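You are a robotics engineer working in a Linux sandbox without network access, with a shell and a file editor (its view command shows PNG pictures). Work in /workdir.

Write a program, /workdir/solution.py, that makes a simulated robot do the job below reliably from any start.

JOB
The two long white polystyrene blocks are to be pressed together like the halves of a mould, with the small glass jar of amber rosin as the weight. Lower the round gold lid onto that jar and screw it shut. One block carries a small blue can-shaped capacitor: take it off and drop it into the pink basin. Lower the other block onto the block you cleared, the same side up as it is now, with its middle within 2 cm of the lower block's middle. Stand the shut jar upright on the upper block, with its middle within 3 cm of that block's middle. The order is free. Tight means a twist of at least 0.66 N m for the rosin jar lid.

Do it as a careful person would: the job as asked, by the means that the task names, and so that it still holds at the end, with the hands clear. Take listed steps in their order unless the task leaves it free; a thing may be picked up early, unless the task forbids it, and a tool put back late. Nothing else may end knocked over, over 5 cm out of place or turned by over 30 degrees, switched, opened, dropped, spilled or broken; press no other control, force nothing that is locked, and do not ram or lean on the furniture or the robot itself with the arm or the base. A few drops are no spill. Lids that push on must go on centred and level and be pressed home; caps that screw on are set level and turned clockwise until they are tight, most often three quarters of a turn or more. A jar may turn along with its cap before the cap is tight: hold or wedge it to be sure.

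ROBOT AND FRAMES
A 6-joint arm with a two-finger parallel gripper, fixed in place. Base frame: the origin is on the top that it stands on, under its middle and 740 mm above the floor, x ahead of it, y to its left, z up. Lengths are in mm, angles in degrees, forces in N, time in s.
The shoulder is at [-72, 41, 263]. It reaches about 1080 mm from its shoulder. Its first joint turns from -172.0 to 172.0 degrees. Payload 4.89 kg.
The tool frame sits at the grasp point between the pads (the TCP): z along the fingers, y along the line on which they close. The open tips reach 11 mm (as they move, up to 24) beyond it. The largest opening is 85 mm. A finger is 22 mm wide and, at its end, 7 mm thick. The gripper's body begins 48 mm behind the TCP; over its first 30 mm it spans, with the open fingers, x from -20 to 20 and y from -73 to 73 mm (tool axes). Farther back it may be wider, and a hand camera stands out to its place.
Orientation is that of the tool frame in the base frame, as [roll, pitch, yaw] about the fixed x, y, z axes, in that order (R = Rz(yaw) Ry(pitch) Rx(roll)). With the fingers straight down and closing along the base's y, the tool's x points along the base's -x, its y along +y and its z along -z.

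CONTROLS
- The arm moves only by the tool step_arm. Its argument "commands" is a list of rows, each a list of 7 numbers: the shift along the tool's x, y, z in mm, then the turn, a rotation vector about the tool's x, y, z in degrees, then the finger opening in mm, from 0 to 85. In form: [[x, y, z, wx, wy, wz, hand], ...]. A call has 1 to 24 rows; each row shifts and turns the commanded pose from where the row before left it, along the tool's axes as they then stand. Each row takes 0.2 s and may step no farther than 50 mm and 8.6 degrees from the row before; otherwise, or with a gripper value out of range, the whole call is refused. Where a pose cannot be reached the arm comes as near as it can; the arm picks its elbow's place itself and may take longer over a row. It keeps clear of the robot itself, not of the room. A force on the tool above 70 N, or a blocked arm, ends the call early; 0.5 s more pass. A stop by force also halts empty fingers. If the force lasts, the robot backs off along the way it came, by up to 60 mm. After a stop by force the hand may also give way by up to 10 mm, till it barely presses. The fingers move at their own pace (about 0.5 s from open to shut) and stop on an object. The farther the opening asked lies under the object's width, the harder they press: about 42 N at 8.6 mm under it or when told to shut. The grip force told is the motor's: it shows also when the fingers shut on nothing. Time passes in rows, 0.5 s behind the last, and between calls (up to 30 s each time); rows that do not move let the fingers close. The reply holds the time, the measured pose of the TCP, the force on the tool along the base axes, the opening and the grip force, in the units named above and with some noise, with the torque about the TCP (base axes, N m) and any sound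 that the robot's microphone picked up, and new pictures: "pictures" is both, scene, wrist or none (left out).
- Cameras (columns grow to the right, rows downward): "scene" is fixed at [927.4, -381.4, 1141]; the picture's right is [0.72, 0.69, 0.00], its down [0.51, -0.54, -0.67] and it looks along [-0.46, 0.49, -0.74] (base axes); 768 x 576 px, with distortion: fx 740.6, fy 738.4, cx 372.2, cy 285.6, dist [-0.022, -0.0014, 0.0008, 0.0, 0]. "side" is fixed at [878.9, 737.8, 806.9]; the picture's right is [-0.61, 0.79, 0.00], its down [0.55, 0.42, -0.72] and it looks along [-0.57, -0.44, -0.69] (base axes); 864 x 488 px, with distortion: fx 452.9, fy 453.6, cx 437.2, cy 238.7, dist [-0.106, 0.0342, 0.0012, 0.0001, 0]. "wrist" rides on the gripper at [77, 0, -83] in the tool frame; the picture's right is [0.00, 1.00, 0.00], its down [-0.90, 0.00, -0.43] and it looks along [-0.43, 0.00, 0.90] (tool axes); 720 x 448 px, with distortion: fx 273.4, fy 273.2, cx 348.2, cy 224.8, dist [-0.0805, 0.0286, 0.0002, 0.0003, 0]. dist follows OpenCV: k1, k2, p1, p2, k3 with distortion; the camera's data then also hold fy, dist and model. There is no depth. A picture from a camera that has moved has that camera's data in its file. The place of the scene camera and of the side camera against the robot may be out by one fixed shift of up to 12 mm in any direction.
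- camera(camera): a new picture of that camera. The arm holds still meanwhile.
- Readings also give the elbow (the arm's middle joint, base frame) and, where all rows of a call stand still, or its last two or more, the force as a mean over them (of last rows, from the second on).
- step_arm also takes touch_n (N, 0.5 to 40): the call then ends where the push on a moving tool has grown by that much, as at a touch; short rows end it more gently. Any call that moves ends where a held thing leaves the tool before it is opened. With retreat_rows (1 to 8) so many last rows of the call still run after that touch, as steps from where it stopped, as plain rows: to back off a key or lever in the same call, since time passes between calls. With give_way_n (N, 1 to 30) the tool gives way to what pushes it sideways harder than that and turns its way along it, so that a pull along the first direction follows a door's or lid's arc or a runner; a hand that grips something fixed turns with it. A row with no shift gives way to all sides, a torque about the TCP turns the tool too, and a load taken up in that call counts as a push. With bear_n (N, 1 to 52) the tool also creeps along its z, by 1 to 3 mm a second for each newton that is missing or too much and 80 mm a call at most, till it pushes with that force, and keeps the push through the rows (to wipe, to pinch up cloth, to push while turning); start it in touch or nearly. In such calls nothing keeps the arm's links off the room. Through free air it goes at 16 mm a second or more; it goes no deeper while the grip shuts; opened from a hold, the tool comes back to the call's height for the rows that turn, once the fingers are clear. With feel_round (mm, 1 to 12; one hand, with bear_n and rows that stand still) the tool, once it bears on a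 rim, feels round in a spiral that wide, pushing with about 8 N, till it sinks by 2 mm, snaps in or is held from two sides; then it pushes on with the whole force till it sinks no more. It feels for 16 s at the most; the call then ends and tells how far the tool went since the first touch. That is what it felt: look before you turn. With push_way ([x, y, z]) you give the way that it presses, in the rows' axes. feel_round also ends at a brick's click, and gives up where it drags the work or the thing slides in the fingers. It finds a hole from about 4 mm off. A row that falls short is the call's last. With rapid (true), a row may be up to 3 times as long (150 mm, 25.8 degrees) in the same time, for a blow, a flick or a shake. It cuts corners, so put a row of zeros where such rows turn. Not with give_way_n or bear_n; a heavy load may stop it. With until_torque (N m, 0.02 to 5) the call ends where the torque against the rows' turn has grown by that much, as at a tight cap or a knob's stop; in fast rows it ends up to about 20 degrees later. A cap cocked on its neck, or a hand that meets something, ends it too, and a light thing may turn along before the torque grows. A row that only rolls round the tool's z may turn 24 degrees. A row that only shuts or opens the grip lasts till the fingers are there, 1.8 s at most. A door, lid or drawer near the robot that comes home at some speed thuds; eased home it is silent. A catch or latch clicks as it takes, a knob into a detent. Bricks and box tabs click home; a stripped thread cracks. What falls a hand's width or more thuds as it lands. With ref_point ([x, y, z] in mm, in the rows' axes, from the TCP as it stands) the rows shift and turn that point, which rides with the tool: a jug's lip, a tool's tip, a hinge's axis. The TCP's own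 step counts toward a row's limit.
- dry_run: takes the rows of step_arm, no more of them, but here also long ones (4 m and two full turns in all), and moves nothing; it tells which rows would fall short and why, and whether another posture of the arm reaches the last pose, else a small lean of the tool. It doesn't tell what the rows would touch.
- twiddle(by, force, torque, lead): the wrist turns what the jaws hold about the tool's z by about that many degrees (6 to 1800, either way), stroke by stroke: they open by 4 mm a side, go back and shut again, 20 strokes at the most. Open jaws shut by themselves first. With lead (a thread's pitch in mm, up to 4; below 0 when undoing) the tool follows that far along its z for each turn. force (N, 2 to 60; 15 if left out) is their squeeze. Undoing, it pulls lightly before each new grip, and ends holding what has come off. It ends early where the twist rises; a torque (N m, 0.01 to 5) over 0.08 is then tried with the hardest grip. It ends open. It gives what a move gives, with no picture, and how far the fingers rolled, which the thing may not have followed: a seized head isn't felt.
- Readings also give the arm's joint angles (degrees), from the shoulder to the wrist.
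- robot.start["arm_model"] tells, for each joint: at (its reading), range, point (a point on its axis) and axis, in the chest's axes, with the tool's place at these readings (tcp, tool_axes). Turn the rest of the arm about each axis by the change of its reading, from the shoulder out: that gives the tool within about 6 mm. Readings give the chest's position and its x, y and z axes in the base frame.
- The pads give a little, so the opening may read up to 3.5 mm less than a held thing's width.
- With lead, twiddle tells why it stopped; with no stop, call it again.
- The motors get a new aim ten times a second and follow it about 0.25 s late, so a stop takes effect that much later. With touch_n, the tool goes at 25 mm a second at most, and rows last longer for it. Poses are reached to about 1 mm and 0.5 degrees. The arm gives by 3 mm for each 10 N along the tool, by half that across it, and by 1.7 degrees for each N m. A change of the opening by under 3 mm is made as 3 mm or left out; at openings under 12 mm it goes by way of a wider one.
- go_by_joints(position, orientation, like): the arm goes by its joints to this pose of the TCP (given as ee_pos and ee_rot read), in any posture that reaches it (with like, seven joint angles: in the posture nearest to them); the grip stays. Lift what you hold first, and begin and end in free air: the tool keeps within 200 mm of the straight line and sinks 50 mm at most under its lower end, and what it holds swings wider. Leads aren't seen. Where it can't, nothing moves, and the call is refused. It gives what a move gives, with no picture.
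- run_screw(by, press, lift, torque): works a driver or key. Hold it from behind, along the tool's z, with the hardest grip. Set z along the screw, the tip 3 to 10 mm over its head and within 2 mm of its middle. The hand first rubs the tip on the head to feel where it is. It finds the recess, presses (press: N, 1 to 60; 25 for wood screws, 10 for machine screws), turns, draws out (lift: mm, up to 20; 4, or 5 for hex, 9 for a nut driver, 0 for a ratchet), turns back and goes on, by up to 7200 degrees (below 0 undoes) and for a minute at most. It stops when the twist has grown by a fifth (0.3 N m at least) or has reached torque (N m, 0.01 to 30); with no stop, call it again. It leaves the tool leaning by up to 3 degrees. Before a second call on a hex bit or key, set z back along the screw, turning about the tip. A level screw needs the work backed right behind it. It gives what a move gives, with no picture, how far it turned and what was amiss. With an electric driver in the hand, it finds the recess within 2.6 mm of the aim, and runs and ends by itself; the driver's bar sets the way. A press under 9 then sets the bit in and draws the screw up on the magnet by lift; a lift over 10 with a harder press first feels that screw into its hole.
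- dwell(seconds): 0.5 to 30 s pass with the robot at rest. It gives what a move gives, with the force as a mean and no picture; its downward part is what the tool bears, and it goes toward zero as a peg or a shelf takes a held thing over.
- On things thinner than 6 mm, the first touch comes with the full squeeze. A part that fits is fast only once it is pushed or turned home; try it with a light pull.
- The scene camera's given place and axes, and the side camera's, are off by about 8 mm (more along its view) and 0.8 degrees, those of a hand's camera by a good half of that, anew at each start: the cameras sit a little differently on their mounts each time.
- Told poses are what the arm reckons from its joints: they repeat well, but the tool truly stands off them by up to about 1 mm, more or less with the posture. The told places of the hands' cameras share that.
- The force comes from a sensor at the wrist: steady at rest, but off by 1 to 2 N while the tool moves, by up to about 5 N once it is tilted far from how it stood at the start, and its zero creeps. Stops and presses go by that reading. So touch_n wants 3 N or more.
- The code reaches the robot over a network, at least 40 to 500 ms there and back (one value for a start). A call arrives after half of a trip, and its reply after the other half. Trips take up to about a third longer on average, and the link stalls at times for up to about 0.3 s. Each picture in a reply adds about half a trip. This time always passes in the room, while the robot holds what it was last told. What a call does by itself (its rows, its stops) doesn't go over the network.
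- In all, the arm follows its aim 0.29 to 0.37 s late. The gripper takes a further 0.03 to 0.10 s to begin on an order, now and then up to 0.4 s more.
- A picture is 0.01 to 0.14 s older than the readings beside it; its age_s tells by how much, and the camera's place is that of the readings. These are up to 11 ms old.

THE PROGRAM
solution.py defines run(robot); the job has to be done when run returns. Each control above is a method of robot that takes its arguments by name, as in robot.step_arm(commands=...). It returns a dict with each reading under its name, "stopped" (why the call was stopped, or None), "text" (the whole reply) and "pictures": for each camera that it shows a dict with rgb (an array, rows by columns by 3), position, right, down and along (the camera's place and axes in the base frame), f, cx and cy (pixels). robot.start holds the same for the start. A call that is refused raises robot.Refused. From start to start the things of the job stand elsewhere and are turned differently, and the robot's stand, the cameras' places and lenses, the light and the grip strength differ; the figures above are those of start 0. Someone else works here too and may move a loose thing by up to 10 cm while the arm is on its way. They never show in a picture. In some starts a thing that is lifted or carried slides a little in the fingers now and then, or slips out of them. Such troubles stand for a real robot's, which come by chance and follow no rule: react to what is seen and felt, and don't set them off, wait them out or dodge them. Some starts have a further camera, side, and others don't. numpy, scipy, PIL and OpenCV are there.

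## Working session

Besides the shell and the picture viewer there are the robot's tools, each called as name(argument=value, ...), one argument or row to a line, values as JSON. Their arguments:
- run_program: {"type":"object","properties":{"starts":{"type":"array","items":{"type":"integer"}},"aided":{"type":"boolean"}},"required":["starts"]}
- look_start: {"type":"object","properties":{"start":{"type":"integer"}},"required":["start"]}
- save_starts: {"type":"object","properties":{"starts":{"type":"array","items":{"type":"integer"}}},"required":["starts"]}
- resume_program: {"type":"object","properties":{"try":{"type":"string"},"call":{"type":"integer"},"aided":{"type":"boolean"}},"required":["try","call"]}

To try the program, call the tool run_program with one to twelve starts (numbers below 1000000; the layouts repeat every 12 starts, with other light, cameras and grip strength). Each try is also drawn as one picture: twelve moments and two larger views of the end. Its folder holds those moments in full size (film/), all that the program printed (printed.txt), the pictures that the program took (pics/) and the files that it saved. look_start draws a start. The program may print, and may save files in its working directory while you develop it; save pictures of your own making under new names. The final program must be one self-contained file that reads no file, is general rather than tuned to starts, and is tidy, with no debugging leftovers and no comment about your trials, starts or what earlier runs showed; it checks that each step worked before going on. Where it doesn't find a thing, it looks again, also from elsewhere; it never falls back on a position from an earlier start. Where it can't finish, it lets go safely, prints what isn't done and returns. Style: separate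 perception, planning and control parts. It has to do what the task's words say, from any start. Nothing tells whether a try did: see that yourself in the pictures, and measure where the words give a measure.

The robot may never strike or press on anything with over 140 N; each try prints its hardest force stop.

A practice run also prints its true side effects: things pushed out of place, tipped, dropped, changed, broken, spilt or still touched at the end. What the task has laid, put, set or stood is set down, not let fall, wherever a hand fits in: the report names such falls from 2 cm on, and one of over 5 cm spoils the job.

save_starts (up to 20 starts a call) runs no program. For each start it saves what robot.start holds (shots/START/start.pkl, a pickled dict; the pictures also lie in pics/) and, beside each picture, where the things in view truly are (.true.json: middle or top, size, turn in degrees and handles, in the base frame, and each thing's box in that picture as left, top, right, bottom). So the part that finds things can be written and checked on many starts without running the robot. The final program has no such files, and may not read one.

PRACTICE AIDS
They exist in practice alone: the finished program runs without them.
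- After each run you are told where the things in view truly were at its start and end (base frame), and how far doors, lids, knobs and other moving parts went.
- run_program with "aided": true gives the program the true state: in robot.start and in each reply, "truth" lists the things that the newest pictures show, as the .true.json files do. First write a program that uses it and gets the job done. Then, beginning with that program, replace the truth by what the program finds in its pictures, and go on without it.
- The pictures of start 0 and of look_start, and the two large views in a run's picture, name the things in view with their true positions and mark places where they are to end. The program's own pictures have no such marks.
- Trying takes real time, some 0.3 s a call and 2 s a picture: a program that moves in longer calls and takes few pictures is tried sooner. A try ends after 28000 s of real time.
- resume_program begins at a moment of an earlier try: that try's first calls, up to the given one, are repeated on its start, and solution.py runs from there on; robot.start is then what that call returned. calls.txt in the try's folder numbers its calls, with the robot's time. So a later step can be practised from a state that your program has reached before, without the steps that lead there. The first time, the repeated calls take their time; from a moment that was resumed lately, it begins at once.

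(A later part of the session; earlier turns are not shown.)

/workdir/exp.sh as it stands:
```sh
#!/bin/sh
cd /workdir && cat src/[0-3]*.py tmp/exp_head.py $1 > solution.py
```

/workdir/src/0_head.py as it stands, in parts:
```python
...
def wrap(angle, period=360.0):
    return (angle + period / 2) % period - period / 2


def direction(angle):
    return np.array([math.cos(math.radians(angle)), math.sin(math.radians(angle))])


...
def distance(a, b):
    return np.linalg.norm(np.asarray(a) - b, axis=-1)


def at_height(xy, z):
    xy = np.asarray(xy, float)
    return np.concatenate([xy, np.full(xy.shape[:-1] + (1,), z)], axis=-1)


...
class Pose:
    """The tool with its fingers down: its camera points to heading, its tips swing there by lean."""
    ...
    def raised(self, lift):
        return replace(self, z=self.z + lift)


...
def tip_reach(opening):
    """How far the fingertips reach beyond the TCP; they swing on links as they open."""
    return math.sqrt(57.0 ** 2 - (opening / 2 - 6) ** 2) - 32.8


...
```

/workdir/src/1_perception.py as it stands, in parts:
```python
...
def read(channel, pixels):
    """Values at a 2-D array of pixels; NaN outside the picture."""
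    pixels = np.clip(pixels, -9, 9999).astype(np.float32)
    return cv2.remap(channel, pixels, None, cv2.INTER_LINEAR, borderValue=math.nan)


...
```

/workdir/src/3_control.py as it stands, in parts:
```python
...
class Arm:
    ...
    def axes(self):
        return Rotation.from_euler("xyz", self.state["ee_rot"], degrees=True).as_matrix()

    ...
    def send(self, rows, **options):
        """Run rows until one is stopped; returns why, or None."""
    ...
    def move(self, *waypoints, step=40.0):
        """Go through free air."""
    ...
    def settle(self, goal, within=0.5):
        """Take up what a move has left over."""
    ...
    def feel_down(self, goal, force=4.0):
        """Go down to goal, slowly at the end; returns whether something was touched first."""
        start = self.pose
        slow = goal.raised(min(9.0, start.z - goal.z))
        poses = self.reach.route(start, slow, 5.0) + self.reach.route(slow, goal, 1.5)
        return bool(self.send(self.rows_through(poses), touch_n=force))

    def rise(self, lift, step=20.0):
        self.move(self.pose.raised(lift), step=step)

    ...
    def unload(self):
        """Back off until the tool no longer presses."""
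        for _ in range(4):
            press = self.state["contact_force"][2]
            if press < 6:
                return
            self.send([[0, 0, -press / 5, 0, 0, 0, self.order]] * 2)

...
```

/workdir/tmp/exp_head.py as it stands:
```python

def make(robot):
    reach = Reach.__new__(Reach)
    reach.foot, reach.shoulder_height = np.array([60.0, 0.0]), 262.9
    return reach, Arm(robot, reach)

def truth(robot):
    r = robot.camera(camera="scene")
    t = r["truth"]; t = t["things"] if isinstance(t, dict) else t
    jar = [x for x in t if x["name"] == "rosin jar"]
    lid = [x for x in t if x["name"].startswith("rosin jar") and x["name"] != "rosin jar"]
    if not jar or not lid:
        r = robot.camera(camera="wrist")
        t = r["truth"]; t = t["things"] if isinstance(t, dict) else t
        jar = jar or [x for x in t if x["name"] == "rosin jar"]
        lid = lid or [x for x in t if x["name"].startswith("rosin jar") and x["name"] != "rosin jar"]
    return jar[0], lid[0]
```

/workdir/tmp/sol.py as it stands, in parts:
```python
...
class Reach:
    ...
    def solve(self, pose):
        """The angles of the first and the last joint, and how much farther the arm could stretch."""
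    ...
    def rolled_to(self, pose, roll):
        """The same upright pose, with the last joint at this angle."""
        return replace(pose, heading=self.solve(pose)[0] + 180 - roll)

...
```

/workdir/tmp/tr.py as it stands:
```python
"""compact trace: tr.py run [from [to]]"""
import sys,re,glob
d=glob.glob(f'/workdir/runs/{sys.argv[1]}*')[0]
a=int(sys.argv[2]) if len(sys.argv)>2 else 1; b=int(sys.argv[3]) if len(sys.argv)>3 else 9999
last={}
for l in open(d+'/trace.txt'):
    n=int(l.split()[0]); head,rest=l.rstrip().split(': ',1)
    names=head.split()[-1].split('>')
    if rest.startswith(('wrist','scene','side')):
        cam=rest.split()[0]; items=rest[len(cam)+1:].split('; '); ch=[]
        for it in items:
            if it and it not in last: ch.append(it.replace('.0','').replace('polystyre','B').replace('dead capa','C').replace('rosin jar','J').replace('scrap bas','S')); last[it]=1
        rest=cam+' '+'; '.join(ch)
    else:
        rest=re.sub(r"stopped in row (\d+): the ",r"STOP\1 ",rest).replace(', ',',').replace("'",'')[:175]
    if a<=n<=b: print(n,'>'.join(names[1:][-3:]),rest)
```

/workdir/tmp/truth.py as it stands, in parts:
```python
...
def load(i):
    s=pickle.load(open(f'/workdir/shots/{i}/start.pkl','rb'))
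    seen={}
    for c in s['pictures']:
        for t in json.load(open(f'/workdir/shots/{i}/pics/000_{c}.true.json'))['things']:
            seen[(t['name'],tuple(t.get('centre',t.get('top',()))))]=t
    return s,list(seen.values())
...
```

```bash
cd /workdir && python tmp/tr.py 027_start10 205 262 | cut -c1-230; cat tmp/exp4.py
```

```text
205 examine>view wrist B [-1, 370, 184] y-91 t0
206 search>travel>move t=403.4 n=11  p=[-0.9,519.3,280.2] r=[179.8,0.0,-98.1] F=[-0.7,-0.4,-0.5] Tz=0.03 o=60.0/28.5
207 examine>search>view wrist B [-1, 519, 243] y-8 t0
208 search>travel>move t=408.3 n=14  p=[-0.7,519.3,280.3] r=[179.9,0.1,152.0] F=[-0.3,0.0,-0.4] Tz=0.03 o=60.0/28.6
209 examine>search>view wrist B [-1, 520, 243] y-118 t0
210 examine>search>search_poses scene 
211 examine>search>search_poses side 
212 examine>search>search_poses wrist 
213 search>travel>move t=419.1 n=14  p=[-5.6,520.4,341.0] r=[-179.8,-0.2,-97.7] F=[0.4,-0.6,-0.5] Tz=0.03 o=60.0/28.0
214 examine>search>view wrist B [-6, 520, 303] y-8 t0
215 search>travel>move t=426.1 n=24  p=[525.6,297.9,337.1] r=[-180.0,-0.4,-161.2] F=[0.0,0.0,-0.3] Tz=0.03 o=60.0/28.1
216 search>travel>move t=432.0 n=24  p=[555.9,-308.0,334.6] r=[-179.9,-0.4,135.1] F=[-0.1,-0.2,-0.7] Tz=0.03 o=60.0/28.8
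217 search>travel>move t=438.0 n=24  p=[-4.5,-612.3,336.5] r=[-179.4,0.1,71.5] F=[0.3,-0.2,-0.4] Tz=0.03 o=60.0/28.9
218 search>travel>move t=439.3 n=20  p=[-13.3,-611.5,337.5] r=[-179.4,0.1,70.5] F=[0.1,-0.2,-0.4] Tz=0.03 o=60.0/29.2
219 examine>search>view wrist B [-14, -611, 288] y161 t1
220 search>travel>move t=446.2 n=24  p=[525.9,-275.8,341.5] r=[-179.9,0.2,134.7] F=[-0.5,-0.3,-0.4] Tz=0.03 o=60.0/28.7
221 search>travel>move t=452.0 n=24  p=[440.9,273.1,343.7] r=[-179.8,0.2,-161.3] F=[0.2,-0.2,-0.7] Tz=0.04 o=60.0/28.1
222 search>travel>move t=454.3 n=6  p=[335.8,355.7,344.1] r=[179.8,0.0,-145.2] F=[0.3,-0.7,-0.3] Tz=0.03 o=60.0/29.0
223 examine>search>view wrist B [336, 356, 289] y-55 t0
224 search>travel>move t=458.8 n=11  p=[41.4,463.6,338.5] r=[-179.9,0.1,-104.4] F=[0.4,-0.5,-0.3] Tz=0.05 o=60.0/28.8
225 examine>search>view wrist B [42, 464, 284] y-14 t0
226 search>travel>move t=462.1 n=10  p=[193.0,483.1,339.3] r=[-179.7,0.0,-121.1] F=[0.1,0.0,-0.2] Tz=0.03 o=52.0/0.1 STOP6 held thing left the tool; th SOUND thud
227 rest t=463.8 n=3  p=[193.0,483.2,339.3] r=[-179.6,0.0,-121.1] F=[-0.1,0.1,0.0] Tz=0.04 o=52.0/0.0
228 take>set_opening>rest t=465.6 n=3  p=[193.0,483.2,339.3] r=[-179.6,0.0,-121.1] F=[-0.1,-0.2,-0.2] Tz=0.03 o=84.8/0.1
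229 search>travel>move t=467.0 n=2  p=[192.4,483.3,279.6] r=[179.7,-0.1,-121.1] F=[-0.3,-0.2,0.1] Tz=0.04 o=84.8/0.0
230 examine>search>view wrist B [213, 468, 60] y-20 t28; B [-5, 523, 45] y-90 t0
231 examine>travel>move t=470.8 n=8  p=[-7.3,520.1,249.4] r=[-179.8,0.3,-179.4] F=[0.1,0.3,-0.2] Tz=0.03 o=84.8/0.0
232 take>examine>view wrist 
233 take>travel>move t=473.3 n=3  p=[-3.8,521.5,134.6] r=[179.8,0.0,-179.3] F=[-0.2,0.0,-0.1] Tz=0.04 o=81.9/0.1
234 take>feel_down t=477.7 n=17 {touch_n: 4.0} p=[-3.7,521.6,74.9] r=[179.7,0.0,-179.3] F=[-0.2,-0.1,-0.1] Tz=0.04 o=81.9/0.0
235 grip>set_opening>rest t=479.5 n=3  p=[-3.8,521.8,75.4] r=[-179.9,0.1,-179.3] F=[-0.3,-0.9,2.8] Tz=0.05 o=60.0/28.3
236 search>travel>move t=483.3 n=14  p=[-0.1,518.4,279.5] r=[179.8,0.0,-98.3] F=[-0.1,-0.3,-0.7] Tz=0.03 o=60.0/28.4
237 examine>search>view wrist B [0, 518, 249] y-8 t0
238 search>travel>move t=488.3 n=14  p=[0.0,519.4,278.7] r=[179.9,0.1,151.9] F=[-0.2,-0.2,-0.4] Tz=0.02 o=60.0/28.9
239 examine>search>view wrist B [-1, 520, 249] y-118 t0
240 examine>search>search_poses scene 
241 examine>search>search_poses side 
242 examine>search>search_poses wrist 
243 search>travel>move t=498.5 n=14  p=[314.4,333.6,339.8] r=[180.0,-0.3,-146.0] F=[-0.3,-0.3,-0.3] Tz=0.04 o=60.0/28.6
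244 examine>search>view wrist B [313, 333, 309] y-56 t0
245 search>travel>move t=505.6 n=24  p=[539.0,-95.3,338.5] r=[179.7,-0.2,152.3] F=[-0.2,0.3,-0.3] Tz=0.03 o=60.0/28.4
246 search>travel>move t=511.4 n=24  p=[202.1,-536.6,337.3] r=[-180.0,-0.5,90.5] F=[0.2,-0.2,-0.6] Tz=0.03 o=60.0/29.1
247 search>travel>move t=514.5 n=24  p=[-51.8,-571.5,337.5] r=[-179.7,-0.3,65.3] F=[-0.2,0.0,-0.2] Tz=0.01 o=60.0/28.6
248 search>travel>move t=515.7 n=4  p=[-51.7,-571.4,336.7] r=[-179.7,-0.4,65.3] F=[-0.2,0.1,-0.2] Tz=0.03 o=60.0/29.0
249 examine>search>view wrist B [-51, -570, 299] y155 t0
250 search>travel>move t=522.6 n=24  p=[521.8,-461.3,339.4] r=[-179.9,0.1,122.8] F=[-0.3,-0.3,-0.2] Tz=0.03 o=60.0/29.0
251 search>travel>move t=528.5 n=24  p=[769.8,139.3,339.8] r=[-179.9,0.3,-179.7] F=[-0.1,-0.5,-0.3] Tz=0.02 o=60.0/29.2
252 search>travel>move t=529.9 n=1  p=[767.0,168.7,339.9] r=[-179.8,0.2,-177.1] F=[0.0,-0.2,-0.3] Tz=0.03 o=60.0/28.7
253 examine>search>view wrist B [766, 168, 297] y-87 t0
254 search>travel>move t=536.9 n=24  p=[269.0,504.8,339.1] r=[179.7,0.1,-127.1] F=[0.1,-0.3,-0.1] Tz=0.02 o=60.0/28.8
255 search>travel>move t=540.1 n=11  p=[40.6,463.8,340.3] r=[-180.0,-0.1,-104.6] F=[0.6,-0.1,-0.4] Tz=0.02 o=60.0/29.2
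256 examine>search>view wrist B [41, 463, 297] y-15 t0
257 search>travel>move t=544.3 n=10  p=[312.1,465.0,339.7] r=[-179.9,-0.3,-132.9] F=[-0.2,0.0,-0.2] Tz=0.03 o=60.0/28.7
258 examine>search>view wrist B [312, 464, 294] y-43 t0
259 search>travel>move t=548.5 n=10  p=[175.6,697.5,341.1] r=[179.9,0.2,-110.6] F=[0.1,-0.3,-0.7] Tz=0.03 o=60.0/28.4
260 examine>search>view wrist B [176, 697, 295] y-21 t0
261 search>travel>move t=552.6 n=10  p=[-93.1,696.4,339.7] r=[179.9,-0.1,-88.3] F=[0.2,-0.1,-0.4] Tz=0.03 o=60.0/28.3
262 examine>search>view wrist B [-93, 695, 294] y2 t0

def stroke(arm, reach, xy, roll, comp, tilt, target, torque, turns=(0, 0, 10, 10, 10), orders=(41, 41, 41, 38, 38)):
    opening = 47.0
    pose = reach.rolled_to(Pose(xy, 43.5 + tip_reach(opening), 0.0), roll)
    arm.order = opening
    arm.move(pose.raised(8))
    arm.settle(pose.raised(8), 0.7)
    arm.feel_down(pose.raised(-4))
    swing = reach.solve(pose)[0]
    out, side = at_height(direction(swing), 0), at_height(direction(swing + 90), 0)
    def rows(dzs, turns, orders, axes):
        res = []
        for dz, turn, o in zip(dzs, turns, orders):
            w = axes.T @ (side * tilt * dz + [0, 0, -turn])
            res.append([*(axes.T @ (-out * comp * dz + [0, 0, -dz])), *w, o])
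            axes = axes @ Rotation.from_rotvec(w, degrees=True).as_matrix()
        return res
    arm.send(rows([8, 7, 7, 0, 0], [0] * 5, [47, 43, 43, 43, 43], arm.axes))
    s = arm.state
    f0 = s["contact_force"][2]
    loc = lambda v: (round(float(np.dot(v, out)), 2), round(float(np.dot(v, side)), 2))
    text = f"F0={f0} o0={s['opening']}"
    dz = (target - f0) / (f0 / 22 * 1.25)
    h0 = arm.pose.heading
    stopped = arm.send(rows([dz / 2, dz / 2] + [0] * (len(turns) - 2), turns, orders, arm.axes), until_torque=torque, rapid=True) or ""
    s = arm.state
    text += f" dz={dz:.1f} F={s['contact_force'][2]} lat={loc(s['contact_force'])} M={loc(s['torque'])} T={s['torque'][2]} o={s['opening']} tilt={np.round(np.degrees(loc(arm.axes[:, 2] * 100)) / 100, 1)} {stopped[8:30]}"
    arm.order = min(85, arm.opening + 4)
    arm.unload()
    arm.send([[0, 0, -20, 0, 0, 0, arm.order]]) and arm.send([[0, 0, -15, 0, 0, 0, arm.order]])
    return text

def run(robot):
    reach, arm = make(robot)
    jar, lid = truth(robot)
    for turns, orders in (((0, 0, 10, 10, 10), (39, 39, 39, 39, 39)), ((0, 0, 20, 20, 20, 20), (39, 39, 39, 39, 39, 39))):
        for torque in (0.70, 0.72, 0.74, 0.74, 0.76, 0.76, 0.78):
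            out = stroke(arm, reach, np.array(lid["centre"][:2]), -60, 0.14, 0.045, 68, torque, turns, orders)
            j2, l2 = truth(robot)
            print(turns[2], torque, out, "| lid", round(wrap(lid["yaw"] - l2["yaw"])), "rel", round(wrap(l2["yaw"] - j2["yaw"])), np.array(j2["centre"][:2]) - jar["centre"][:2])
            jar, lid = j2, l2
```

```bash
cd /workdir && python tmp/tr.py 027_start10 180 206 | cut -c1-230; ls runs/027_start10 runs/027_start10/pics | head -80; cat runs/027_start10/printed.txt | cut -c1-200
```

```text
180 twist_lid>examine>view wrist J [-8, 647, 21] y54 t0; J [-8, 647, 39] y157 t0
181 twist_lid>move t=351.8 n=3  p=[-7.6,647.5,76.7] r=[-179.8,-0.1,-66.2] F=[-0.3,-0.2,0.1] Tz=0.03 o=36.4/0.0
182 twist_lid>settle>move t=353.0 n=1  p=[-8.1,646.2,76.7] r=[-179.8,-0.1,-65.7] F=[0.1,-0.2,-0.1] Tz=0.03 o=36.4/0.0
183 twist_lid>feel_down t=355.5 n=8 {touch_n: 4.0} p=[-7.1,646.9,65.9] r=[179.7,-0.1,-65.7] F=[-0.4,0.1,1.4] Tz=0.03 o=36.4/0.0 STOP8 force on the tool changed by
184 twist_lid>press_and_twist t=357.8 n=9 {until_torque: 1.0} p=[-6.7,648.6,66.3] r=[179.8,-0.2,-68.9] F=[2.4,1.1,4.7] Tz=0.01 o=34.0/2.9 STOP7 force on the tool passed its
185 twist_lid>press_and_twist t=359.5 n=3  p=[-6.8,648.0,82.2] r=[179.8,-0.2,-68.9] F=[-0.2,-0.2,-0.5] Tz=0.02 o=36.0/0.1
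186 examine>travel>move t=360.9 n=2  p=[-7.6,646.4,147.4] r=[179.9,0.1,-66.1] F=[-0.2,0.0,-0.1] Tz=0.02 o=84.8/0.0
187 twist_lid>examine>view wrist J [-11, 647, 21] y50 t0; J [-11, 647, 39] y153 t0
188 twist_lid>move t=363.4 n=3  p=[-11.4,646.6,76.0] r=[179.8,0.0,-65.6] F=[0.3,-0.2,0.2] Tz=0.02 o=36.4/0.0
189 twist_lid>feel_down t=365.8 n=7 {touch_n: 4.0} p=[-11.1,646.6,65.9] r=[179.9,0.0,-65.6] F=[0.0,-0.4,0.6] Tz=0.02 o=36.4/0.1 STOP7 force on the tool changed by
190 twist_lid>press_and_twist t=369.0 n=9 {until_torque: 1.0} p=[-11.2,650.5,64.8] r=[-179.7,0.2,-124.9] F=[-0.6,0.7,64.1] Tz=0.64 o=38.1/14.8
191 twist_lid>press_and_twist t=370.6 n=3  p=[-11.6,643.6,82.8] r=[-179.1,-1.0,-126.5] F=[-0.2,-0.3,0.0] Tz=0.02 o=36.4/0.0 STOP3 held thing left the tool; th
192 examine>travel>move t=373.5 n=9  p=[-11.4,646.3,146.9] r=[179.7,0.1,-65.8] F=[0.1,-0.4,-0.1] Tz=0.01 o=85.2/0.0
193 twist_lid>examine>view wrist J [-10, 644, 21] y-9 t0; J [-10, 644, 39] y94 t0
194 twist_lid>move t=375.9 n=3  p=[-9.4,643.5,75.8] r=[-179.9,0.0,-65.5] F=[0.0,0.0,-0.1] Tz=0.03 o=35.5/0.0
195 twist_lid>feel_down t=378.1 n=7 {touch_n: 4.0} p=[-9.1,643.6,66.0] r=[-179.9,0.0,-65.5] F=[-0.3,-0.1,0.5] Tz=0.03 o=35.5/0.0 STOP7 force on the tool changed by
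196 twist_lid>press_and_twist t=381.8 n=9 {until_torque: 0.68} p=[-9.5,648.1,65.6] r=[179.7,0.2,-125.6] F=[0.0,0.7,0.7] Tz=0.01 o=41.7/0.1 STOP9 torque grew by the amount as
197 twist_lid>press_and_twist t=383.4 n=3  p=[-9.8,647.9,81.2] r=[179.7,0.1,-125.7] F=[0.0,-0.6,-0.1] Tz=0.02 o=36.0/0.0
198 take>set_opening>rest t=385.4 n=3  p=[-9.4,648.1,82.0] r=[179.7,0.1,-125.7] F=[-0.1,-0.2,-0.3] Tz=0.02 o=85.2/0.0
199 examine>travel>move t=388.3 n=9  p=[2.9,433.6,249.8] r=[179.9,0.2,-179.8] F=[-0.2,0.0,-0.1] Tz=0.01 o=85.2/0.1
200 take>examine>view wrist J [-13, 652, 21] y-67 t0; J [-13, 652, 39] y35 t0
201 take>travel>move t=390.7 n=3  p=[2.9,434.5,133.9] r=[180.0,0.0,-179.6] F=[-0.4,0.1,0.3] Tz=0.04 o=82.5/0.0
202 take>feel_down t=395.1 n=17 {touch_n: 4.0} p=[2.6,434.6,75.8] r=[180.0,0.0,-179.6] F=[0.0,0.1,0.4] Tz=0.04 o=82.5/0.0
203 grip>set_opening>rest t=396.9 n=3  p=[2.6,434.6,76.2] r=[179.8,0.0,-179.6] F=[-0.3,-0.3,2.7] Tz=-0.01 o=60.0/28.7
204 examine>travel>move t=399.4 n=6  p=[-0.8,369.7,215.0] r=[-179.7,0.0,179.4] F=[-0.1,-0.1,-0.6] Tz=0.02 o=60.0/27.5
205 examine>view wrist B [-1, 370, 184] y-91 t0
206 search>travel>move t=403.4 n=11  p=[-0.9,519.3,280.2] r=[179.8,0.0,-98.1] F=[-0.7,-0.4,-0.5] Tz=0.03 o=60.0/28.5
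runs/027_start10:
calls.txt
film
film.png
pics
printed.txt
solution.py
trace.txt

runs/027_start10/pics:
000_scene.json
000_scene.png
000_side.json
000_side.png
000_wrist.json
000_wrist.png
001_wrist.json
001_wrist.png
002_wrist.json
002_wrist.png
005_wrist.json
005_wrist.png
007_wrist.json
007_wrist.png
010_wrist.json
010_wrist.png
012_wrist.json
012_wrist.png
015_wrist.json
015_wrist.png
017_wrist.json
017_wrist.png
020_wrist.json
020_wrist.png
022_wrist.json
022_wrist.png
023_scene.json
023_scene.png
024_side.json
024_side.png
025_wrist.json
025_wrist.png
028_wrist.json
028_wrist.png
030_wrist.json
030_wrist.png
033_wrist.json
033_wrist.png
040_wrist.json
040_wrist.png
049_wrist.json
049_wrist.png
051_wrist.json
051_wrist.png
054_wrist.json
054_wrist.png
067_wrist.json
067_wrist.png
071_wrist.json
071_wrist.png
079_wrist.json
079_wrist.png
091_wrist.json
091_wrist.png
102_wrist.json
102_wrist.png
109_wrist.json
109_wrist.png
117_wrist.json
117_wrist.png
124_wrist.json
124_wrist.png
131_wrist.json
131_wrist.png
138_wrist.json
138_wrist.png
145_wrist.json
145_wrist.png
153_wrist.json
153_wrist.png
mount [-0.14 -1.95  2.13  0.06  0.53 -0.78] 0.94 ['lower block', 'upper block', 'capacitor', 'jar', 'lid']
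litter 3796.0 4152.0
lid on [-0.9  0.4  5.3]
feel stopped in row 3: it sank and bears again, or is held from two sides; the commanded pose is now the measured one
lid on [ 0.1  0.1 -0.4]
run down 108 -1.1
top -0.2
twist 25.4 1.0 [0.5, 0.7, 41.9] [0.07, 0.07, 0.18] 52.9 
top -0.1
twist 25.4 1.0 [-0.8, -2.2, 50.1] [-0.12, 0.11, 0.1] 38.4 
top -0.4
twist 33.5 1.0 [2.6, 0.4, 5.7] [0.21, -0.18, -0.02] 36.0 stopped in row 7: the force on the tool passed its
top -0.3
twist 32.0 1.0 [-0.9, -0.7, 60.1] [0.14, 0.17, 0.62] 46.1 
top -0.3
twist 35.1 1.0 [0.1, -0.5, 5.5] [0.1, 0.05, -0.01] 39.3 stopped in row 7: the force on the tool passed its
top -0.2
twist 33.6 1.0 [0.8, -2.2, 5.4] [0.06, 0.01, 0.01] 36.4 stopped in row 7: the force on the tool passed its
top -0.2
twist 32.1 1.0 [1.1, -0.9, 11.6] [0.04, 0.03, 0.07] 81.6 
top -0.3
twist 32.1 1.0 [0.8, 1.4, 3.2] [-0.07, 0.02, 0.03] 35.5 stopped in row 7: the force on the tool passed its
tighten: the lid did not get tight
top -0.4
twist 25.5 1.0 [0.5, -0.3, 52.8] [-0.12, 0.04, 0.17] 34.0 
top -0.2
twist 31.9 1.0 [0.9, -1.1, 60.4] [-0.13, -0.04, 0.61] 46.8 
top -0.4
twist 34.9 1.0 [2.5, -2.2, 13.1] [0.16, -0.19, 0.03] 38.8 stopped in row 7: the force on the tool passed its
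top -0.3
twist 33.4 1.0 [0.1, -0.9, 5.6] [0.11, -0.04, -0.07] 39.3 stopped in row 7: the force on the tool passed its
top -0.4
twist 31.9 1.0 [0.4, 1.1, 57.8] [0.05, -0.01, 0.61] 48.8 
top -0.4
twist 36.4 1.0 [-0.5, -0.7, 6.1] [0.08, 0.04, -0.06] 38.8 stopped in row 6: the force on the tool passed its
top -0.3
twist 34.9 1.0 [-0.2, -0.6, 5.8] [-0.01, -0.03, 0.03] 38.1 stopped in row 7: the force on the tool passed its
top -0.4
twist 33.4 1.0 [0.4, 0.4, 4.9] [-0.02, -0.04, 0.02] 36.0 stopped in row 7: the force on the tool passed its
tighten: the lid did not get tight
top -0.5
twist 25.4 1.0 [-0.9, -2.5, 52.2] [-0.1, 0.0, 0.22] 38.1 
top -0.5
twist 32.1 1.0 [2.4, 1.1, 4.7] [0.0, -0.09, 0.01] 34.0 stopped in row 7: the force on the tool passed its
top -0.5
twist 30.6 1.0 [-0.6, 0.7, 64.1] [-0.12, -0.04, 0.64] 38.1 
top -0.4
twist 31.5 0.68 [0.0, 0.7, 0.7] [-0.1, -0.01, 0.01] 41.7 stopped in row 9: the torque grew by the amount as
stack_blocks: a move was cut short (stopped in row 6: the held thing left the tool; the commanded pose is now the measured one)
stack_blocks: the lower block is nowhere to be seen
stack_blocks: the lower block is nowhere to be seen
stack_blocks: a move was cut short (stopped in row 24: the held thing left the tool; the commanded pose is now the measured one)
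Not done: stacking the blocks; standing the jar on the blocks.
```

```bash
cd /workdir && ls runs/027_start10/pics/*.png | tail -30 | xargs -n1 basename | tr '\n' ' '; grep -n "camera" runs/027_start10/calls.txt | sed -n 28,42p | cut -c1-150; head -5 runs/027_start10/calls.txt | cut -c1-200
```

```text
285_wrist.png 291_wrist.png 295_wrist.png 298_wrist.png 301_wrist.png 303_wrist.png 305_wrist.png 307_wrist.png 319_wrist.png 324_wrist.png 326_wrist.png 327_scene.png 328_side.png 329_wrist.png 331_wrist.png 336_wrist.png 341_wrist.png 344_wrist.png 346_wrist.png 348_wrist.png 350_wrist.png 353_wrist.png 366_wrist.png 368_wrist.png 374_wrist.png 376_wrist.png 377_scene.png 378_side.png 379_wrist.png 381_wrist.png 100:100 198.6 s camera
106:106 209.6 s camera
112:112 220.5 s camera
118:118 233.1 s camera
125:125 245.5 s camera
131:131 258.4 s camera
137:137 270.8 s camera
143:143 280.6 s camera
149:149 291.2 s camera
155:155 303.5 s camera
161:161 313.3 s camera
167:167 323.6 s camera
174:174 336.1 s camera
180:180 349.9 s camera
187:187 361.4 s camera
1 0.3 s camera
2 1.3 s camera
3 5.2 s step_arm
4 5.7 s camera
5 7.5 s step_arm
```

```bash
cd /workdir && python - <<'E'
import json,glob
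for f in sorted(glob.glob('runs/027_start10/pics/2*_wrist.json')):
    d=json.load(open(f)); print(f[-14:],d['position'])
E
```

```text
200_wrist.json [27.7, 578.2, 231.1]
208_wrist.json [24.8, 578.3, 230.2]
215_wrist.json [23.8, 576.7, 230.0]
222_wrist.json [23.6, 575.1, 230.9]
229_wrist.json [20.4, 574.9, 230.6]
237_wrist.json [-74.4, 432.6, 333.6]
242_wrist.json [-77.8, 370.4, 299.0]
244_wrist.json [-11.4, 441.8, 364.1]
247_wrist.json [-68.7, 554.0, 363.9]
250_wrist.json [-68.7, 554.0, 363.9]
252_wrist.json [-16.3, 443.2, 425.0]
258_wrist.json [13.3, -540.1, 421.2]
262_wrist.json [272.5, 310.7, 427.4]
265_wrist.json [22.3, 388.0, 422.3]
270_wrist.json [153.1, 416.2, 363.8]
272_wrist.json [-84.1, 518.3, 333.2]
278_wrist.json [-10.8, 441.3, 362.9]
280_wrist.json [-68.5, 554.3, 362.7]
283_wrist.json [-68.5, 554.2, 362.6]
285_wrist.json [250.7, 290.0, 424.1]
291_wrist.json [-19.3, -503.1, 421.1]
295_wrist.json [689.8, 164.0, 423.1]
298_wrist.json [21.7, 388.6, 424.3]
```

```bash
cd /workdir && cat tmp/mont.py | head -20; python tmp/mont.py tmp/m.png 2 0.9 runs/027_start10/pics/237_wrist.png runs/027_start10/pics/242_wrist.png runs/027_start10/pics/244_wrist.png runs/027_start10/pics/270_wrist.png
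```

```text
import sys,cv2,numpy as np
def mont(files,out,cols=2,scale=1.0,gamma=1.0):
    ims=[cv2.imread(f) if isinstance(f,str) else f for f in files]
    h=max(i.shape[0] for i in ims); w=max(i.shape[1] for i in ims)
    ims=[cv2.copyMakeBorder(i,0,h-i.shape[0],0,w-i.shape[1],cv2.BORDER_CONSTANT) for i in ims]
    while len(ims)%cols: ims.append(np.zeros_like(ims[0]))
    m=np.vstack([np.hstack(ims[k:k+cols]) for k in range(0,len(ims),cols)])
    if scale!=1: m=cv2.resize(m,None,fx=scale,fy=scale,interpolation=cv2.INTER_AREA if scale<1 else cv2.INTER_CUBIC)
    if gamma!=1: m=(255*(m/255.)**gamma).astype(np.uint8)
    cv2.imwrite(out,m)
if __name__=='__main__':
    mont(sys.argv[4:],sys.argv[1],int(sys.argv[2]),float(sys.argv[3]))
```

View /workdir/tmp/m.png

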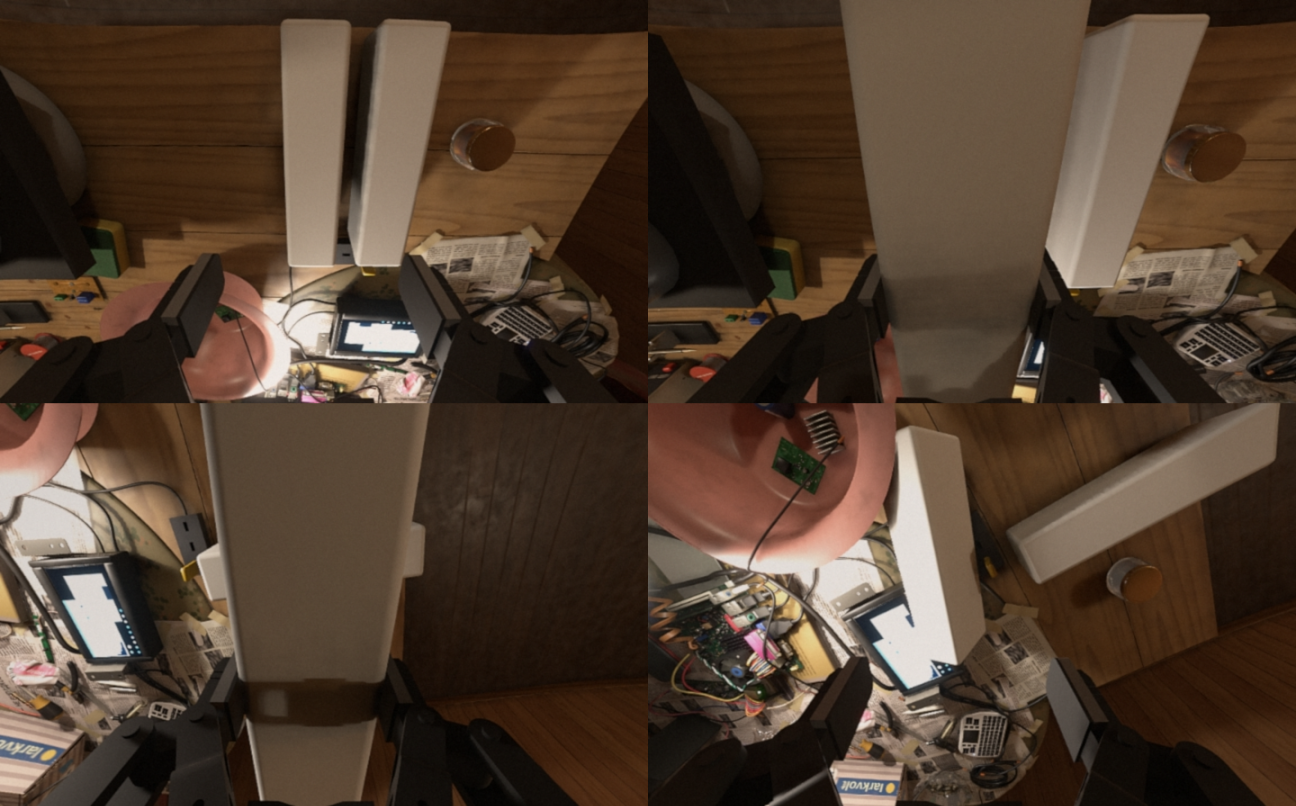

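```bash
cd /workdir && for s in 7 10 2; do echo start $s; python tmp/tr.py 027_start$s | grep -n -m3 -E "twist_lid>(examine>view|feel_down)" | cut -c1-170;  python tmp/tr.py 027_start$s | grep -m1 "grip>set" | cut -c1-170; done
cat > tmp/exp5.py <<'E'

LOG = open("log.txt", "w")
def stroke(arm, reach, xy, depth, opening, lead, ramp_orders, turns, orders, torque=1.5):
    pose = reach.rolled_to(Pose(xy, 43.5 + tip_reach(opening), 0.0), -30)
    arm.order = opening
    arm.move(pose.raised(8))
    arm.settle(pose.raised(8), 0.8)
    arm.feel_down(pose.raised(-4))
    swing = reach.solve(pose)[0]
    outward, across = (arm.axes.T @ at_height(direction(swing + a), 0) for a in (0, 90))
    ramp = depth / len(ramp_orders) * np.concatenate([[0, 0, 1] - 0.1 * outward, 0.04 * across])
    rows = [[0, 0, 0, 0, 0, 1, lead]] + [[*ramp, o] for o in ramp_orders]
    rows += [[0, 0, 0, 0, 0, t, o] for t, o in zip(turns, orders)]
    stopped = arm.send(rows, until_torque=torque) or ""
    s = arm.state
    text = f"F={s['contact_force'][2]} T={s['torque'][2]} o={s['opening']}/{s['grasp_force']} {stopped[11:35]}"
    arm.order = 85.0 if arm.opening > 52 else max(arm.order, min(arm.opening, 45))
    back = 4 if stopped else 4 + depth / 2
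    arm.send([[0, 0, -lift, 0, 0, 0, arm.order] for lift in (back, back, 10)])
    arm.unload()
    arm.rise(10)
    return text

PROFILES = {
    "P1": (47, 44, (41, 38, 35), (10, 20, 20), (35, 32, 32)),
    "P2": (47, 47, (44, 41, 38, 35), (8, 16, 20), (32, 32, 29)),
    "P3": (47, 47, (43, 39, 35), (10, 20, 20), (35, 35, 35)),
    "P4": (48, 48, (48, 44, 40), (10, 20, 20), (36, 36, 33)),
}
def run(robot):
    reach, arm = make(robot)
    jar, lid = truth(robot)
    for rep in range(REPS):
        for name, profile in PROFILES.items():
            out = stroke(arm, reach, np.array(lid["centre"][:2]), DEPTH, *profile)
            j2, l2 = truth(robot)
            print(name, out, "| lid", round(wrap(lid["yaw"] - l2["yaw"])), "rel", round(wrap(l2["yaw"] - j2["yaw"])), np.array(j2["centre"][:2]) - jar["centre"][:2], file=LOG, flush=True)
            jar, lid = j2, l2
REPS, DEPTH = 5, 37
E
./exp.sh tmp/exp5.py
```

```text
start 7
98:98 twist_lid>examine>view wrist J [626, -651, 21] y62 t0; J [626, -651, 39] y-88 t0
102:102 twist_lid>feel_down t=199.7 n=7 {touch_n: 4.0} p=[626.2,-652.4,66.3] r=[179.9,0.0,152.0] F=[0.0,0.1,1.5] Tz=0.0 o=36.4/0.0 STOP7 force on the tool changed by
106:106 twist_lid>examine>view wrist J [632, -652, 21] y18 t0; J [632, -652, 39] y-140 t0
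28 grip>set_opening>rest t=51.8 n=3  p=[544.6,-545.8,122.2] r=[-179.9,-0.3,120.0] F=[0.2,0.1,1.1] Tz=0.03 o=24.8/27.7
start 10
72:72 twist_lid>examine>view wrist J [22, 655, 21] y150 t0; J [22, 655, 39] y-92 t0
77:77 twist_lid>feel_down t=153.3 n=8 {touch_n: 4.0} p=[22.6,654.0,66.2] r=[179.7,-0.1,-68.2] F=[0.3,-0.4,1.0] Tz=0.02 o=36.0/0.2 STOP8 force on the tool changed by
81:81 twist_lid>examine>view wrist J [15, 660, 21] y102 t0; J [15, 660, 39] y-149 t0
30 grip>set_opening>rest t=56.3 n=3  p=[-0.2,520.4,121.9] r=[-180.0,0.2,-105.3] F=[0.2,-0.4,-0.1] Tz=0.02 o=24.8/28.8
start 2
87:87 twist_lid>examine>view wrist J [913, 81, 21] y-96 t0; J [913, 81, 39] y-51 t0
89:89 twist_lid>feel_down t=178.0 n=7 {touch_n: 4.0} p=[913.5,81.7,66.4] r=[-180.0,0.1,-153.5] F=[0.2,0.2,1.1] Tz=0.02 o=36.4/0.1 STOP7 force on the tool changed by
93:93 twist_lid>examine>view wrist J [912, 81, 21] y-144 t0; J [912, 81, 39] y-111 t0
35 grip>set_opening>rest t=65.5 n=3  p=[770.8,1.1,121.3] r=[-179.8,-0.3,164.8] F=[0.4,-0.4,0.6] Tz=0.02 o=24.8/30.4Traceback (most recent call last):
  File "/workdir/tmp/tr.py", line 16, in <module>
    if a<=n<=b: print(n,'>'.join(names[1:][-3:]),rest)
                ~~~~~^^^^^^^^^^^^^^^^^^^^^^^^^^^^^^^^^
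BrokenPipeError: [Errno 32] Broken pipe
Traceback (most recent call last):
  File "/workdir/tmp/tr.py", line 16, in <module>
    if a<=n<=b: print(n,'>'.join(names[1:][-3:]),rest)
                ~~~~~^^^^^^^^^^^^^^^^^^^^^^^^^^^^^^^^^
BrokenPipeError: [Errno 32] Broken pipe
Traceback (most recent call last):
  File "/workdir/tmp/tr.py", line 16, in <module>
    if a<=n<=b: print(n,'>'.join(names[1:][-3:]),rest)
                ~~~~~^^^^^^^^^^^^^^^^^^^^^^^^^^^^^^^^^
BrokenPipeError: [Errno 32] Broken pipe
Traceback (most recent call last):
  File "/workdir/tmp/tr.py", line 16, in <module>
    if a<=n<=b: print(n,'>'.join(names[1:][-3:]),rest)
                ~~~~~^^^^^^^^^^^^^^^^^^^^^^^^^^^^^^^^^
BrokenPipeError: [Errno 32] Broken pipe
Traceback (most recent call last):
  File "/workdir/tmp/tr.py", line 16, in <module>
    if a<=n<=b: print(n,'>'.join(names[1:][-3:]),rest)
                ~~~~~^^^^^^^^^^^^^^^^^^^^^^^^^^^^^^^^^
BrokenPipeError: [Errno 32] Broken pipe
Traceback (most recent call last):
  File "/workdir/tmp/tr.py", line 16, in <module>
    if a<=n<=b: print(n,'>'.join(names[1:][-3:]),rest)
                ~~~~~^^^^^^^^^^^^^^^^^^^^^^^^^^^^^^^^^
BrokenPipeError: [Errno 32] Broken pipe
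```

resume_program(
  try="027_start7",
  call=98,
  aided=true,
)

```text
start 7: the program ran to its end; ended at 430 s after 129 calls; force stops 0; side effects: none; picture: runs/028_start7/film.png
truly, at the start (base frame, mm): rosin jar middle [590.0, -715.0, 21.0], turned 136.0 degrees; dead capacitor middle [544.0, -544.0, 108.0], turned 135.0 degrees; scrap basin middle [152.0, -569.0, 52.0], turned 135.0 degrees; polystyrene packing block middle [301.0, -234.0, 45.0], turned 135.0 degrees; polystyrene packing block middle [544.0, -544.0, 45.0], turned 135.0 degrees; memory stick middle [426.0, -660.0, 35.0], turned 135.0 degrees; old heat sink middle [188.0, -554.0, 13.0], turned 120.0 degrees; black wire offcut middle [165.0, -668.0, 63.0]; usb hub middle [407.0, -640.0, 9.0], turned 135.0 degrees; sponge middle [124.0, -357.0, 16.0]; hub cable middle [226.0, -674.0, 7.0]; scrap circuit board middle [152.0, -600.0, 9.0], turned 160.0 degrees
truly, at the end (base frame, mm): rosin jar middle [614.0, -595.0, 21.0], turned -92.0 degrees; dead capacitor middle [133.0, -540.0, 22.0], turned 16.0 degrees; scrap basin middle [152.0, -569.0, 52.0], turned 135.0 degrees; polystyrene packing block middle [301.0, -234.0, 45.0], turned 135.0 degrees; polystyrene packing block middle [544.0, -544.0, 45.0], turned 135.0 degrees; rosin jar lid middle [614.0, -595.0, 39.0], turned 101.0 degrees; memory stick middle [426.0, -660.0, 35.0], turned 135.0 degrees; usb hub middle [407.0, -640.0, 9.0], turned 135.0 degrees; reversing camera lead middle [523.0, -924.0, 4.0]; touch screen middle [337.0, -819.0, 25.0], turned 131.0 degrees; up arrow key middle [546.0, -964.0, 14.0], slid to -0.0 (shut 0.0, open 1.0); slash key middle [536.0, -966.0, 14.0], slid to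 -0.0 (shut 0.0, open 1.0); close bracket key middle [527.0, -968.0, 14.0], slid to -0.0 (shut 0.0, open 1.0); enter key middle [558.0, -975.0, 14.0], slid to -0.0 (shut 0.0, open 1.0); forward arrow key middle [548.0, -975.0, 14.0], slid to -0.0 (shut 0.0, open 1.0); equals key middle [517.0, -970.0, 14.0], slid to -0.0 (shut 0.0, open 1.0)
truly, parts that move: up arrow key slides from 0 (shut) to 1 (open) mm: -0 at the start, -0 to -0 on the way, -0 at the end; slash key slides from 0 (shut) to 1 (open) mm: -0 at the start, -0 to -0 on the way, -0 at the end; close bracket key slides from 0 (shut) to 1 (open) mm: -0 at the start, -0 to -0 on the way, -0 at the end; enter key slides from 0 (shut) to 1 (open) mm: -0 at the start, -0 to -0 on the way, -0 at the end; equals key slides from 0 (shut) to 1 (open) mm: -0 at the start, -0 to -0 on the way, -0 at the end; lamp switch slides from 0 (shut) to 12 (open) mm: 12 at the start, 12 to 12 on the way, 12 at the end; forward arrow key slides from 0 (shut) to 1 (open) mm: -0 at the start, -0 to -0 on the way, -0 at the end; quote key slides from 0 (shut) to 1 (open) mm: -0 at the start, -0 to -0 on the way, -0 at the end
```

```bash
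cd /workdir && sort -s -k1,1 runs/028_start7/log.txt
```

```text
P1 F=61.4 T=0.37 o=35.3/14.5  | lid 49 rel -166 [-4.  2.]
P1 F=64.5 T=0.38 o=36.0/15.8  | lid 52 rel -167 [-8.  2.]
P1 F=64.7 T=0.53 o=35.6/17.2  | lid 49 rel -166 [-1.  3.]
P1 F=16.6 T=0.03 o=88.0/7.0  | lid 47 rel -167 [1. 1.]
P1 F=66.5 T=0.34 o=34.4/16.2  | lid 47 rel -167 [-1.  2.]
P2 F=64.1 T=0.4 o=30.1/16.1  | lid 35 rel -166 [-1.  3.]
P2 F=64.3 T=0.57 o=30.4/16.4  | lid 36 rel -167 [1. 3.]
P2 F=66.0 T=0.64 o=32.0/16.1  | lid 38 rel -167 [-1.  3.]
P2 F=65.2 T=0.55 o=30.4/15.9  | lid 37 rel -167 [-3.  2.]
P2 F=66.1 T=0.53 o=29.5/17.2  | lid 35 rel -167 [2. 5.]
P3 F=64.0 T=0.68 o=37.3/15.8  | lid 49 rel -167 [-1.  3.]
P3 F=62.6 T=0.66 o=36.7/16.0  | lid 49 rel -167 [-2.  2.]
P3 F=14.7 T=0.03 o=88.0/5.8  | lid 42 rel -167 [5. 2.]
P3 F=64.0 T=0.7 o=38.9/15.5  | lid 48 rel -166 [2. 4.]
P3 F=64.5 T=0.7 o=38.9/15.9  | lid 49 rel -167 [1. 2.]
P4 F=63.1 T=0.51 o=40.0/22.4  | lid 46 rel -166 [0. 2.]
P4 F=64.4 T=0.14 o=36.4/17.9  | lid 44 rel -167 [0. 4.]
P4 F=63.8 T=0.26 o=40.0/23.8  | lid 46 rel -167 [-1.  4.]
P4 F=65.1 T=0.36 o=40.0/23.0  | lid 47 rel -166 [-1.  4.]
P4 F=64.4 T=0.3 o=37.3/25.1  | lid 46 rel -167 [0. 3.]
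```

```bash
cd /workdir && python - <<'E'
s=open('tmp/exp5.py').read()
i=s.index('PROFILES = {')
s=s[:i]+'''PROFILES = {
    "P2": (47, 47, (44, 41, 38, 35), (8, 16, 20), (32, 32, 29)),
    "P4": (48, 48, (48, 44, 40), (10, 20, 20), (36, 36, 33)),
    "P5": (48, 48, (48, 44, 40), (10, 20, 20, 20), (37, 37, 37, 34)),
    "P6": (48, 48, (48, 44, 38), (20, 20, 20), (38, 38, 34)),
}
def run(robot):
    reach, arm = make(robot)
    jar, lid = truth(robot)
    for torque in (0.68, 0.70, 0.70, 0.72, 0.72, 0.74, 0.74, 0.76):
        for name, profile in PROFILES.items():
            out = stroke(arm, reach, np.array(lid["centre"][:2]), 37, *profile, torque)
            j2, l2 = truth(robot)
            print(name, torque, out, "| lid", round(wrap(lid["yaw"] - l2["yaw"])), "rel", round(wrap(l2["yaw"] - j2["yaw"])), np.array(j2["centre"][:2]) - jar["centre"][:2], file=LOG, flush=True)
            jar, lid = j2, l2
'''
open('tmp/exp6.py','w').write(s)
E
./exp.sh tmp/exp6.py
```

```text
(no output)
```

resume_program(
  try="027_start7",
  call=98,
  aided=true,
)

```text
start 7: the program ran to its end; ended at 592 s after 201 calls; force stops 0; side effects: none; picture: runs/029_start7/film.png
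truly, at the start (base frame, mm): rosin jar middle [590.0, -715.0, 21.0], turned 136.0 degrees; dead capacitor middle [544.0, -544.0, 108.0], turned 135.0 degrees; scrap basin middle [152.0, -569.0, 52.0], turned 135.0 degrees; polystyrene packing block middle [301.0, -234.0, 45.0], turned 135.0 degrees; polystyrene packing block middle [544.0, -544.0, 45.0], turned 135.0 degrees; memory stick middle [426.0, -660.0, 35.0], turned 135.0 degrees; old heat sink middle [188.0, -554.0, 13.0], turned 120.0 degrees; black wire offcut middle [165.0, -668.0, 63.0]; usb hub middle [407.0, -640.0, 9.0], turned 135.0 degrees; sponge middle [124.0, -357.0, 16.0]; hub cable middle [226.0, -674.0, 7.0]; scrap circuit board middle [152.0, -600.0, 9.0], turned 160.0 degrees
truly, at the end (base frame, mm): rosin jar middle [603.0, -572.0, 21.0], turned -73.0 degrees; dead capacitor middle [133.0, -540.0, 22.0], turned 16.0 degrees; scrap basin middle [152.0, -569.0, 52.0], turned 135.0 degrees; polystyrene packing block middle [301.0, -234.0, 45.0], turned 135.0 degrees; polystyrene packing block middle [533.0, -532.0, 45.0], turned 134.0 degrees; rosin jar lid middle [603.0, -572.0, 39.0], turned 119.0 degrees; memory stick middle [426.0, -660.0, 35.0], turned 135.0 degrees; usb hub middle [407.0, -640.0, 9.0], turned 135.0 degrees; touch screen middle [337.0, -819.0, 25.0], turned 131.0 degrees; reversing camera lead middle [523.0, -924.0, 4.0]; hub cable middle [226.0, -674.0, 7.0]; up arrow key middle [546.0, -964.0, 14.0], slid to -0.0 (shut 0.0, open 1.0); slash key middle [536.0, -966.0, 14.0], slid to -0.0 (shut 0.0, open 1.0); close bracket key middle [527.0, -968.0, 14.0], slid to -0.0 (shut 0.0, open 1.0); enter key middle [558.0, -975.0, 14.0], slid to -0.0 (shut 0.0,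 open 1.0); equals key middle [517.0, -970.0, 14.0], slid to -0.0 (shut 0.0, open 1.0)
truly, parts that move: up arrow key slides from 0 (shut) to 1 (open) mm: -0 at the start, -0 to -0 on the way, -0 at the end; slash key slides from 0 (shut) to 1 (open) mm: -0 at the start, -0 to -0 on the way, -0 at the end; enter key slides from 0 (shut) to 1 (open) mm: -0 at the start, -0 to -0 on the way, -0 at the end; close bracket key slides from 0 (shut) to 1 (open) mm: -0 at the start, -0 to -0 on the way, -0 at the end; forward arrow key slides from 0 (shut) to 1 (open) mm: -0 at the start, -0 to -0 on the way, -0 at the end; equals key slides from 0 (shut) to 1 (open) mm: -0 at the start, -0 to -0 on the way, -0 at the end
```

```bash
cd /workdir && sort -s -k1,1 runs/029_start7/log.txt
```

```text
P2 0.68 F=63.6 T=0.23 o=27.2/21.6  | lid 35 rel -166 [-1.  1.]
P2 0.7 F=64.0 T=0.62 o=31.7/15.2  | lid 41 rel -167 [-1.  4.]
P2 0.7 F=64.8 T=0.3 o=30.1/14.3  | lid 35 rel -168 [-2.  2.]
P2 0.72 F=65.3 T=0.37 o=30.1/14.9  | lid 33 rel -168 [-5.  2.]
P2 0.72 F=4.7 T=-0.01 o=28.1/2.4 row 8: the torque grew b | lid 30 rel -168 [ 3. -1.]
P2 0.74 F=66.8 T=0.35 o=30.1/15.8  | lid 35 rel -168 [0. 3.]
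P2 0.74 F=68.1 T=0.57 o=29.5/14.6  | lid 37 rel -168 [-5.  1.]
P2 0.76 F=69.0 T=0.59 o=30.1/14.4  | lid 35 rel -169 [-1.  4.]
P4 0.68 F=62.2 T=0.61 o=36.0/16.5  | lid 43 rel -166 [-2.  3.]
P4 0.7 F=63.8 T=0.3 o=36.4/14.7  | lid 44 rel -167 [-1.  3.]
P4 0.7 F=64.0 T=0.61 o=35.3/17.3  | lid 41 rel -167 [-1.  3.]
P4 0.72 F=64.1 T=0.15 o=38.0/24.8  | lid 46 rel -168 [0. 3.]
P4 0.72 F=66.0 T=0.31 o=34.4/16.4  | lid 41 rel -168 [-1.  2.]
P4 0.74 F=64.9 T=0.29 o=37.6/25.3  | lid 45 rel -168 [0. 4.]
P4 0.74 F=66.1 T=0.28 o=37.3/16.6  | lid 45 rel -169 [0. 3.]
P4 0.76 F=67.2 T=0.26 o=40.3/25.8  | lid 47 rel -169 [-1.  3.]
P5 0.68 F=7.8 T=-0.01 o=31.7/3.2 row 8: the torque grew b | lid 62 rel -167 [ 3. -2.]
P5 0.7 F=63.1 T=0.64 o=36.4/16.8  | lid 62 rel -167 [0. 4.]
P5 0.7 F=62.5 T=0.23 o=41.6/24.1  | lid 66 rel -168 [-2.  3.]
P5 0.72 F=65.4 T=0.36 o=37.3/16.2  | lid 62 rel -167 [1. 4.]
P5 0.72 F=65.3 T=0.21 o=39.2/26.1  | lid 66 rel -168 [0. 4.]
P5 0.74 F=65.0 T=0.38 o=38.0/16.1  | lid 64 rel -168 [0. 2.]
P5 0.74 F=64.2 T=0.34 o=38.0/16.3  | lid 64 rel -168 [0. 3.]
P5 0.76 F=67.1 T=0.24 o=40.0/24.3  | lid 67 rel -169 [0. 3.]
P6 0.68 F=62.6 T=0.38 o=38.3/23.4  | lid 55 rel -166 [0. 4.]
P6 0.7 F=63.0 T=0.25 o=41.6/23.4  | lid 57 rel -167 [-1.  2.]
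P6 0.7 F=63.9 T=0.28 o=39.6/24.8  | lid 56 rel -168 [-1.  2.]
P6 0.72 F=65.7 T=0.34 o=36.4/18.3  | lid 55 rel -168 [-1.  2.]
P6 0.72 F=66.7 T=0.39 o=36.4/16.4  | lid 54 rel -168 [0. 2.]
P6 0.74 F=66.4 T=0.22 o=41.2/24.5  | lid 58 rel -168 [-2.  2.]
P6 0.74 F=67.0 T=0.62 o=36.4/18.8  | lid 54 rel -169 [-1.  2.]
P6 0.76 F=67.2 T=0.64 o=43.6/22.4  | lid 58 rel -168 [-1.  2.]
```

```bash
cd /workdir && python - <<'E'
s=open('tmp/exp5.py').read()
i=s.index('PROFILES = {')
s=s[:i]
s=s.replace('''    back = 4 if stopped else 4 + depth / 2
    arm.send([[0, 0, -lift, 0, 0, 0, arm.order] for lift in (back, back, 10)])
''','''    outward, across = (arm.axes.T @ at_height(direction(swing + a), 0) for a in (0, 90))
    back = -(0 if stopped else depth) / 2 * np.concatenate([[0, 0, 1] - 0.1 * outward, 0.04 * across])
    arm.send([[*back, arm.order]] * 2 + [[0, 0, -15, 0, 0, 0, arm.order]])
''').replace("    swing = reach","    zero = arm.state['torque'][2]\n    swing = reach").replace("T={s['torque'][2]}","T={s['torque'][2] - zero:.2f}")
s+='''PROFILES = {
    "A": (47, 47, (43, 39, 35), (10, 20, 20), (35, 35, 35)),
    "B": (47, 47, (44, 40, 34), (15, 24), (34, 34)),
    "C": (48, 48, (48, 43, 38), (20, 20, 20), (38, 38, 38)),
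    "D": (45, 45, (45, 41, 41, 37), (6, 12, 12, 12), (37, 37, 37, 37)),
}
def run(robot):
    reach, arm = make(robot)
    jar, lid = truth(robot)
    for rep in range(7):
        for name, profile in PROFILES.items():
            r = distance(lid["centre"][:2], reach.foot)
            out = stroke(arm, reach, np.array(lid["centre"][:2]), 38.3 + (r - 860) * 0.043, *profile)
            j2, l2 = truth(robot)
            print(name, out, "| lid", round(wrap(lid["yaw"] - l2["yaw"])), "rel", round(wrap(l2["yaw"] - j2["yaw"])), np.array(j2["centre"][:2]) - jar["centre"][:2], file=LOG, flush=True)
            jar, lid = j2, l2
'''
open('tmp/exp7.py','w').write(s)
E
./exp.sh tmp/exp7.py
```

```text
(no output)
```

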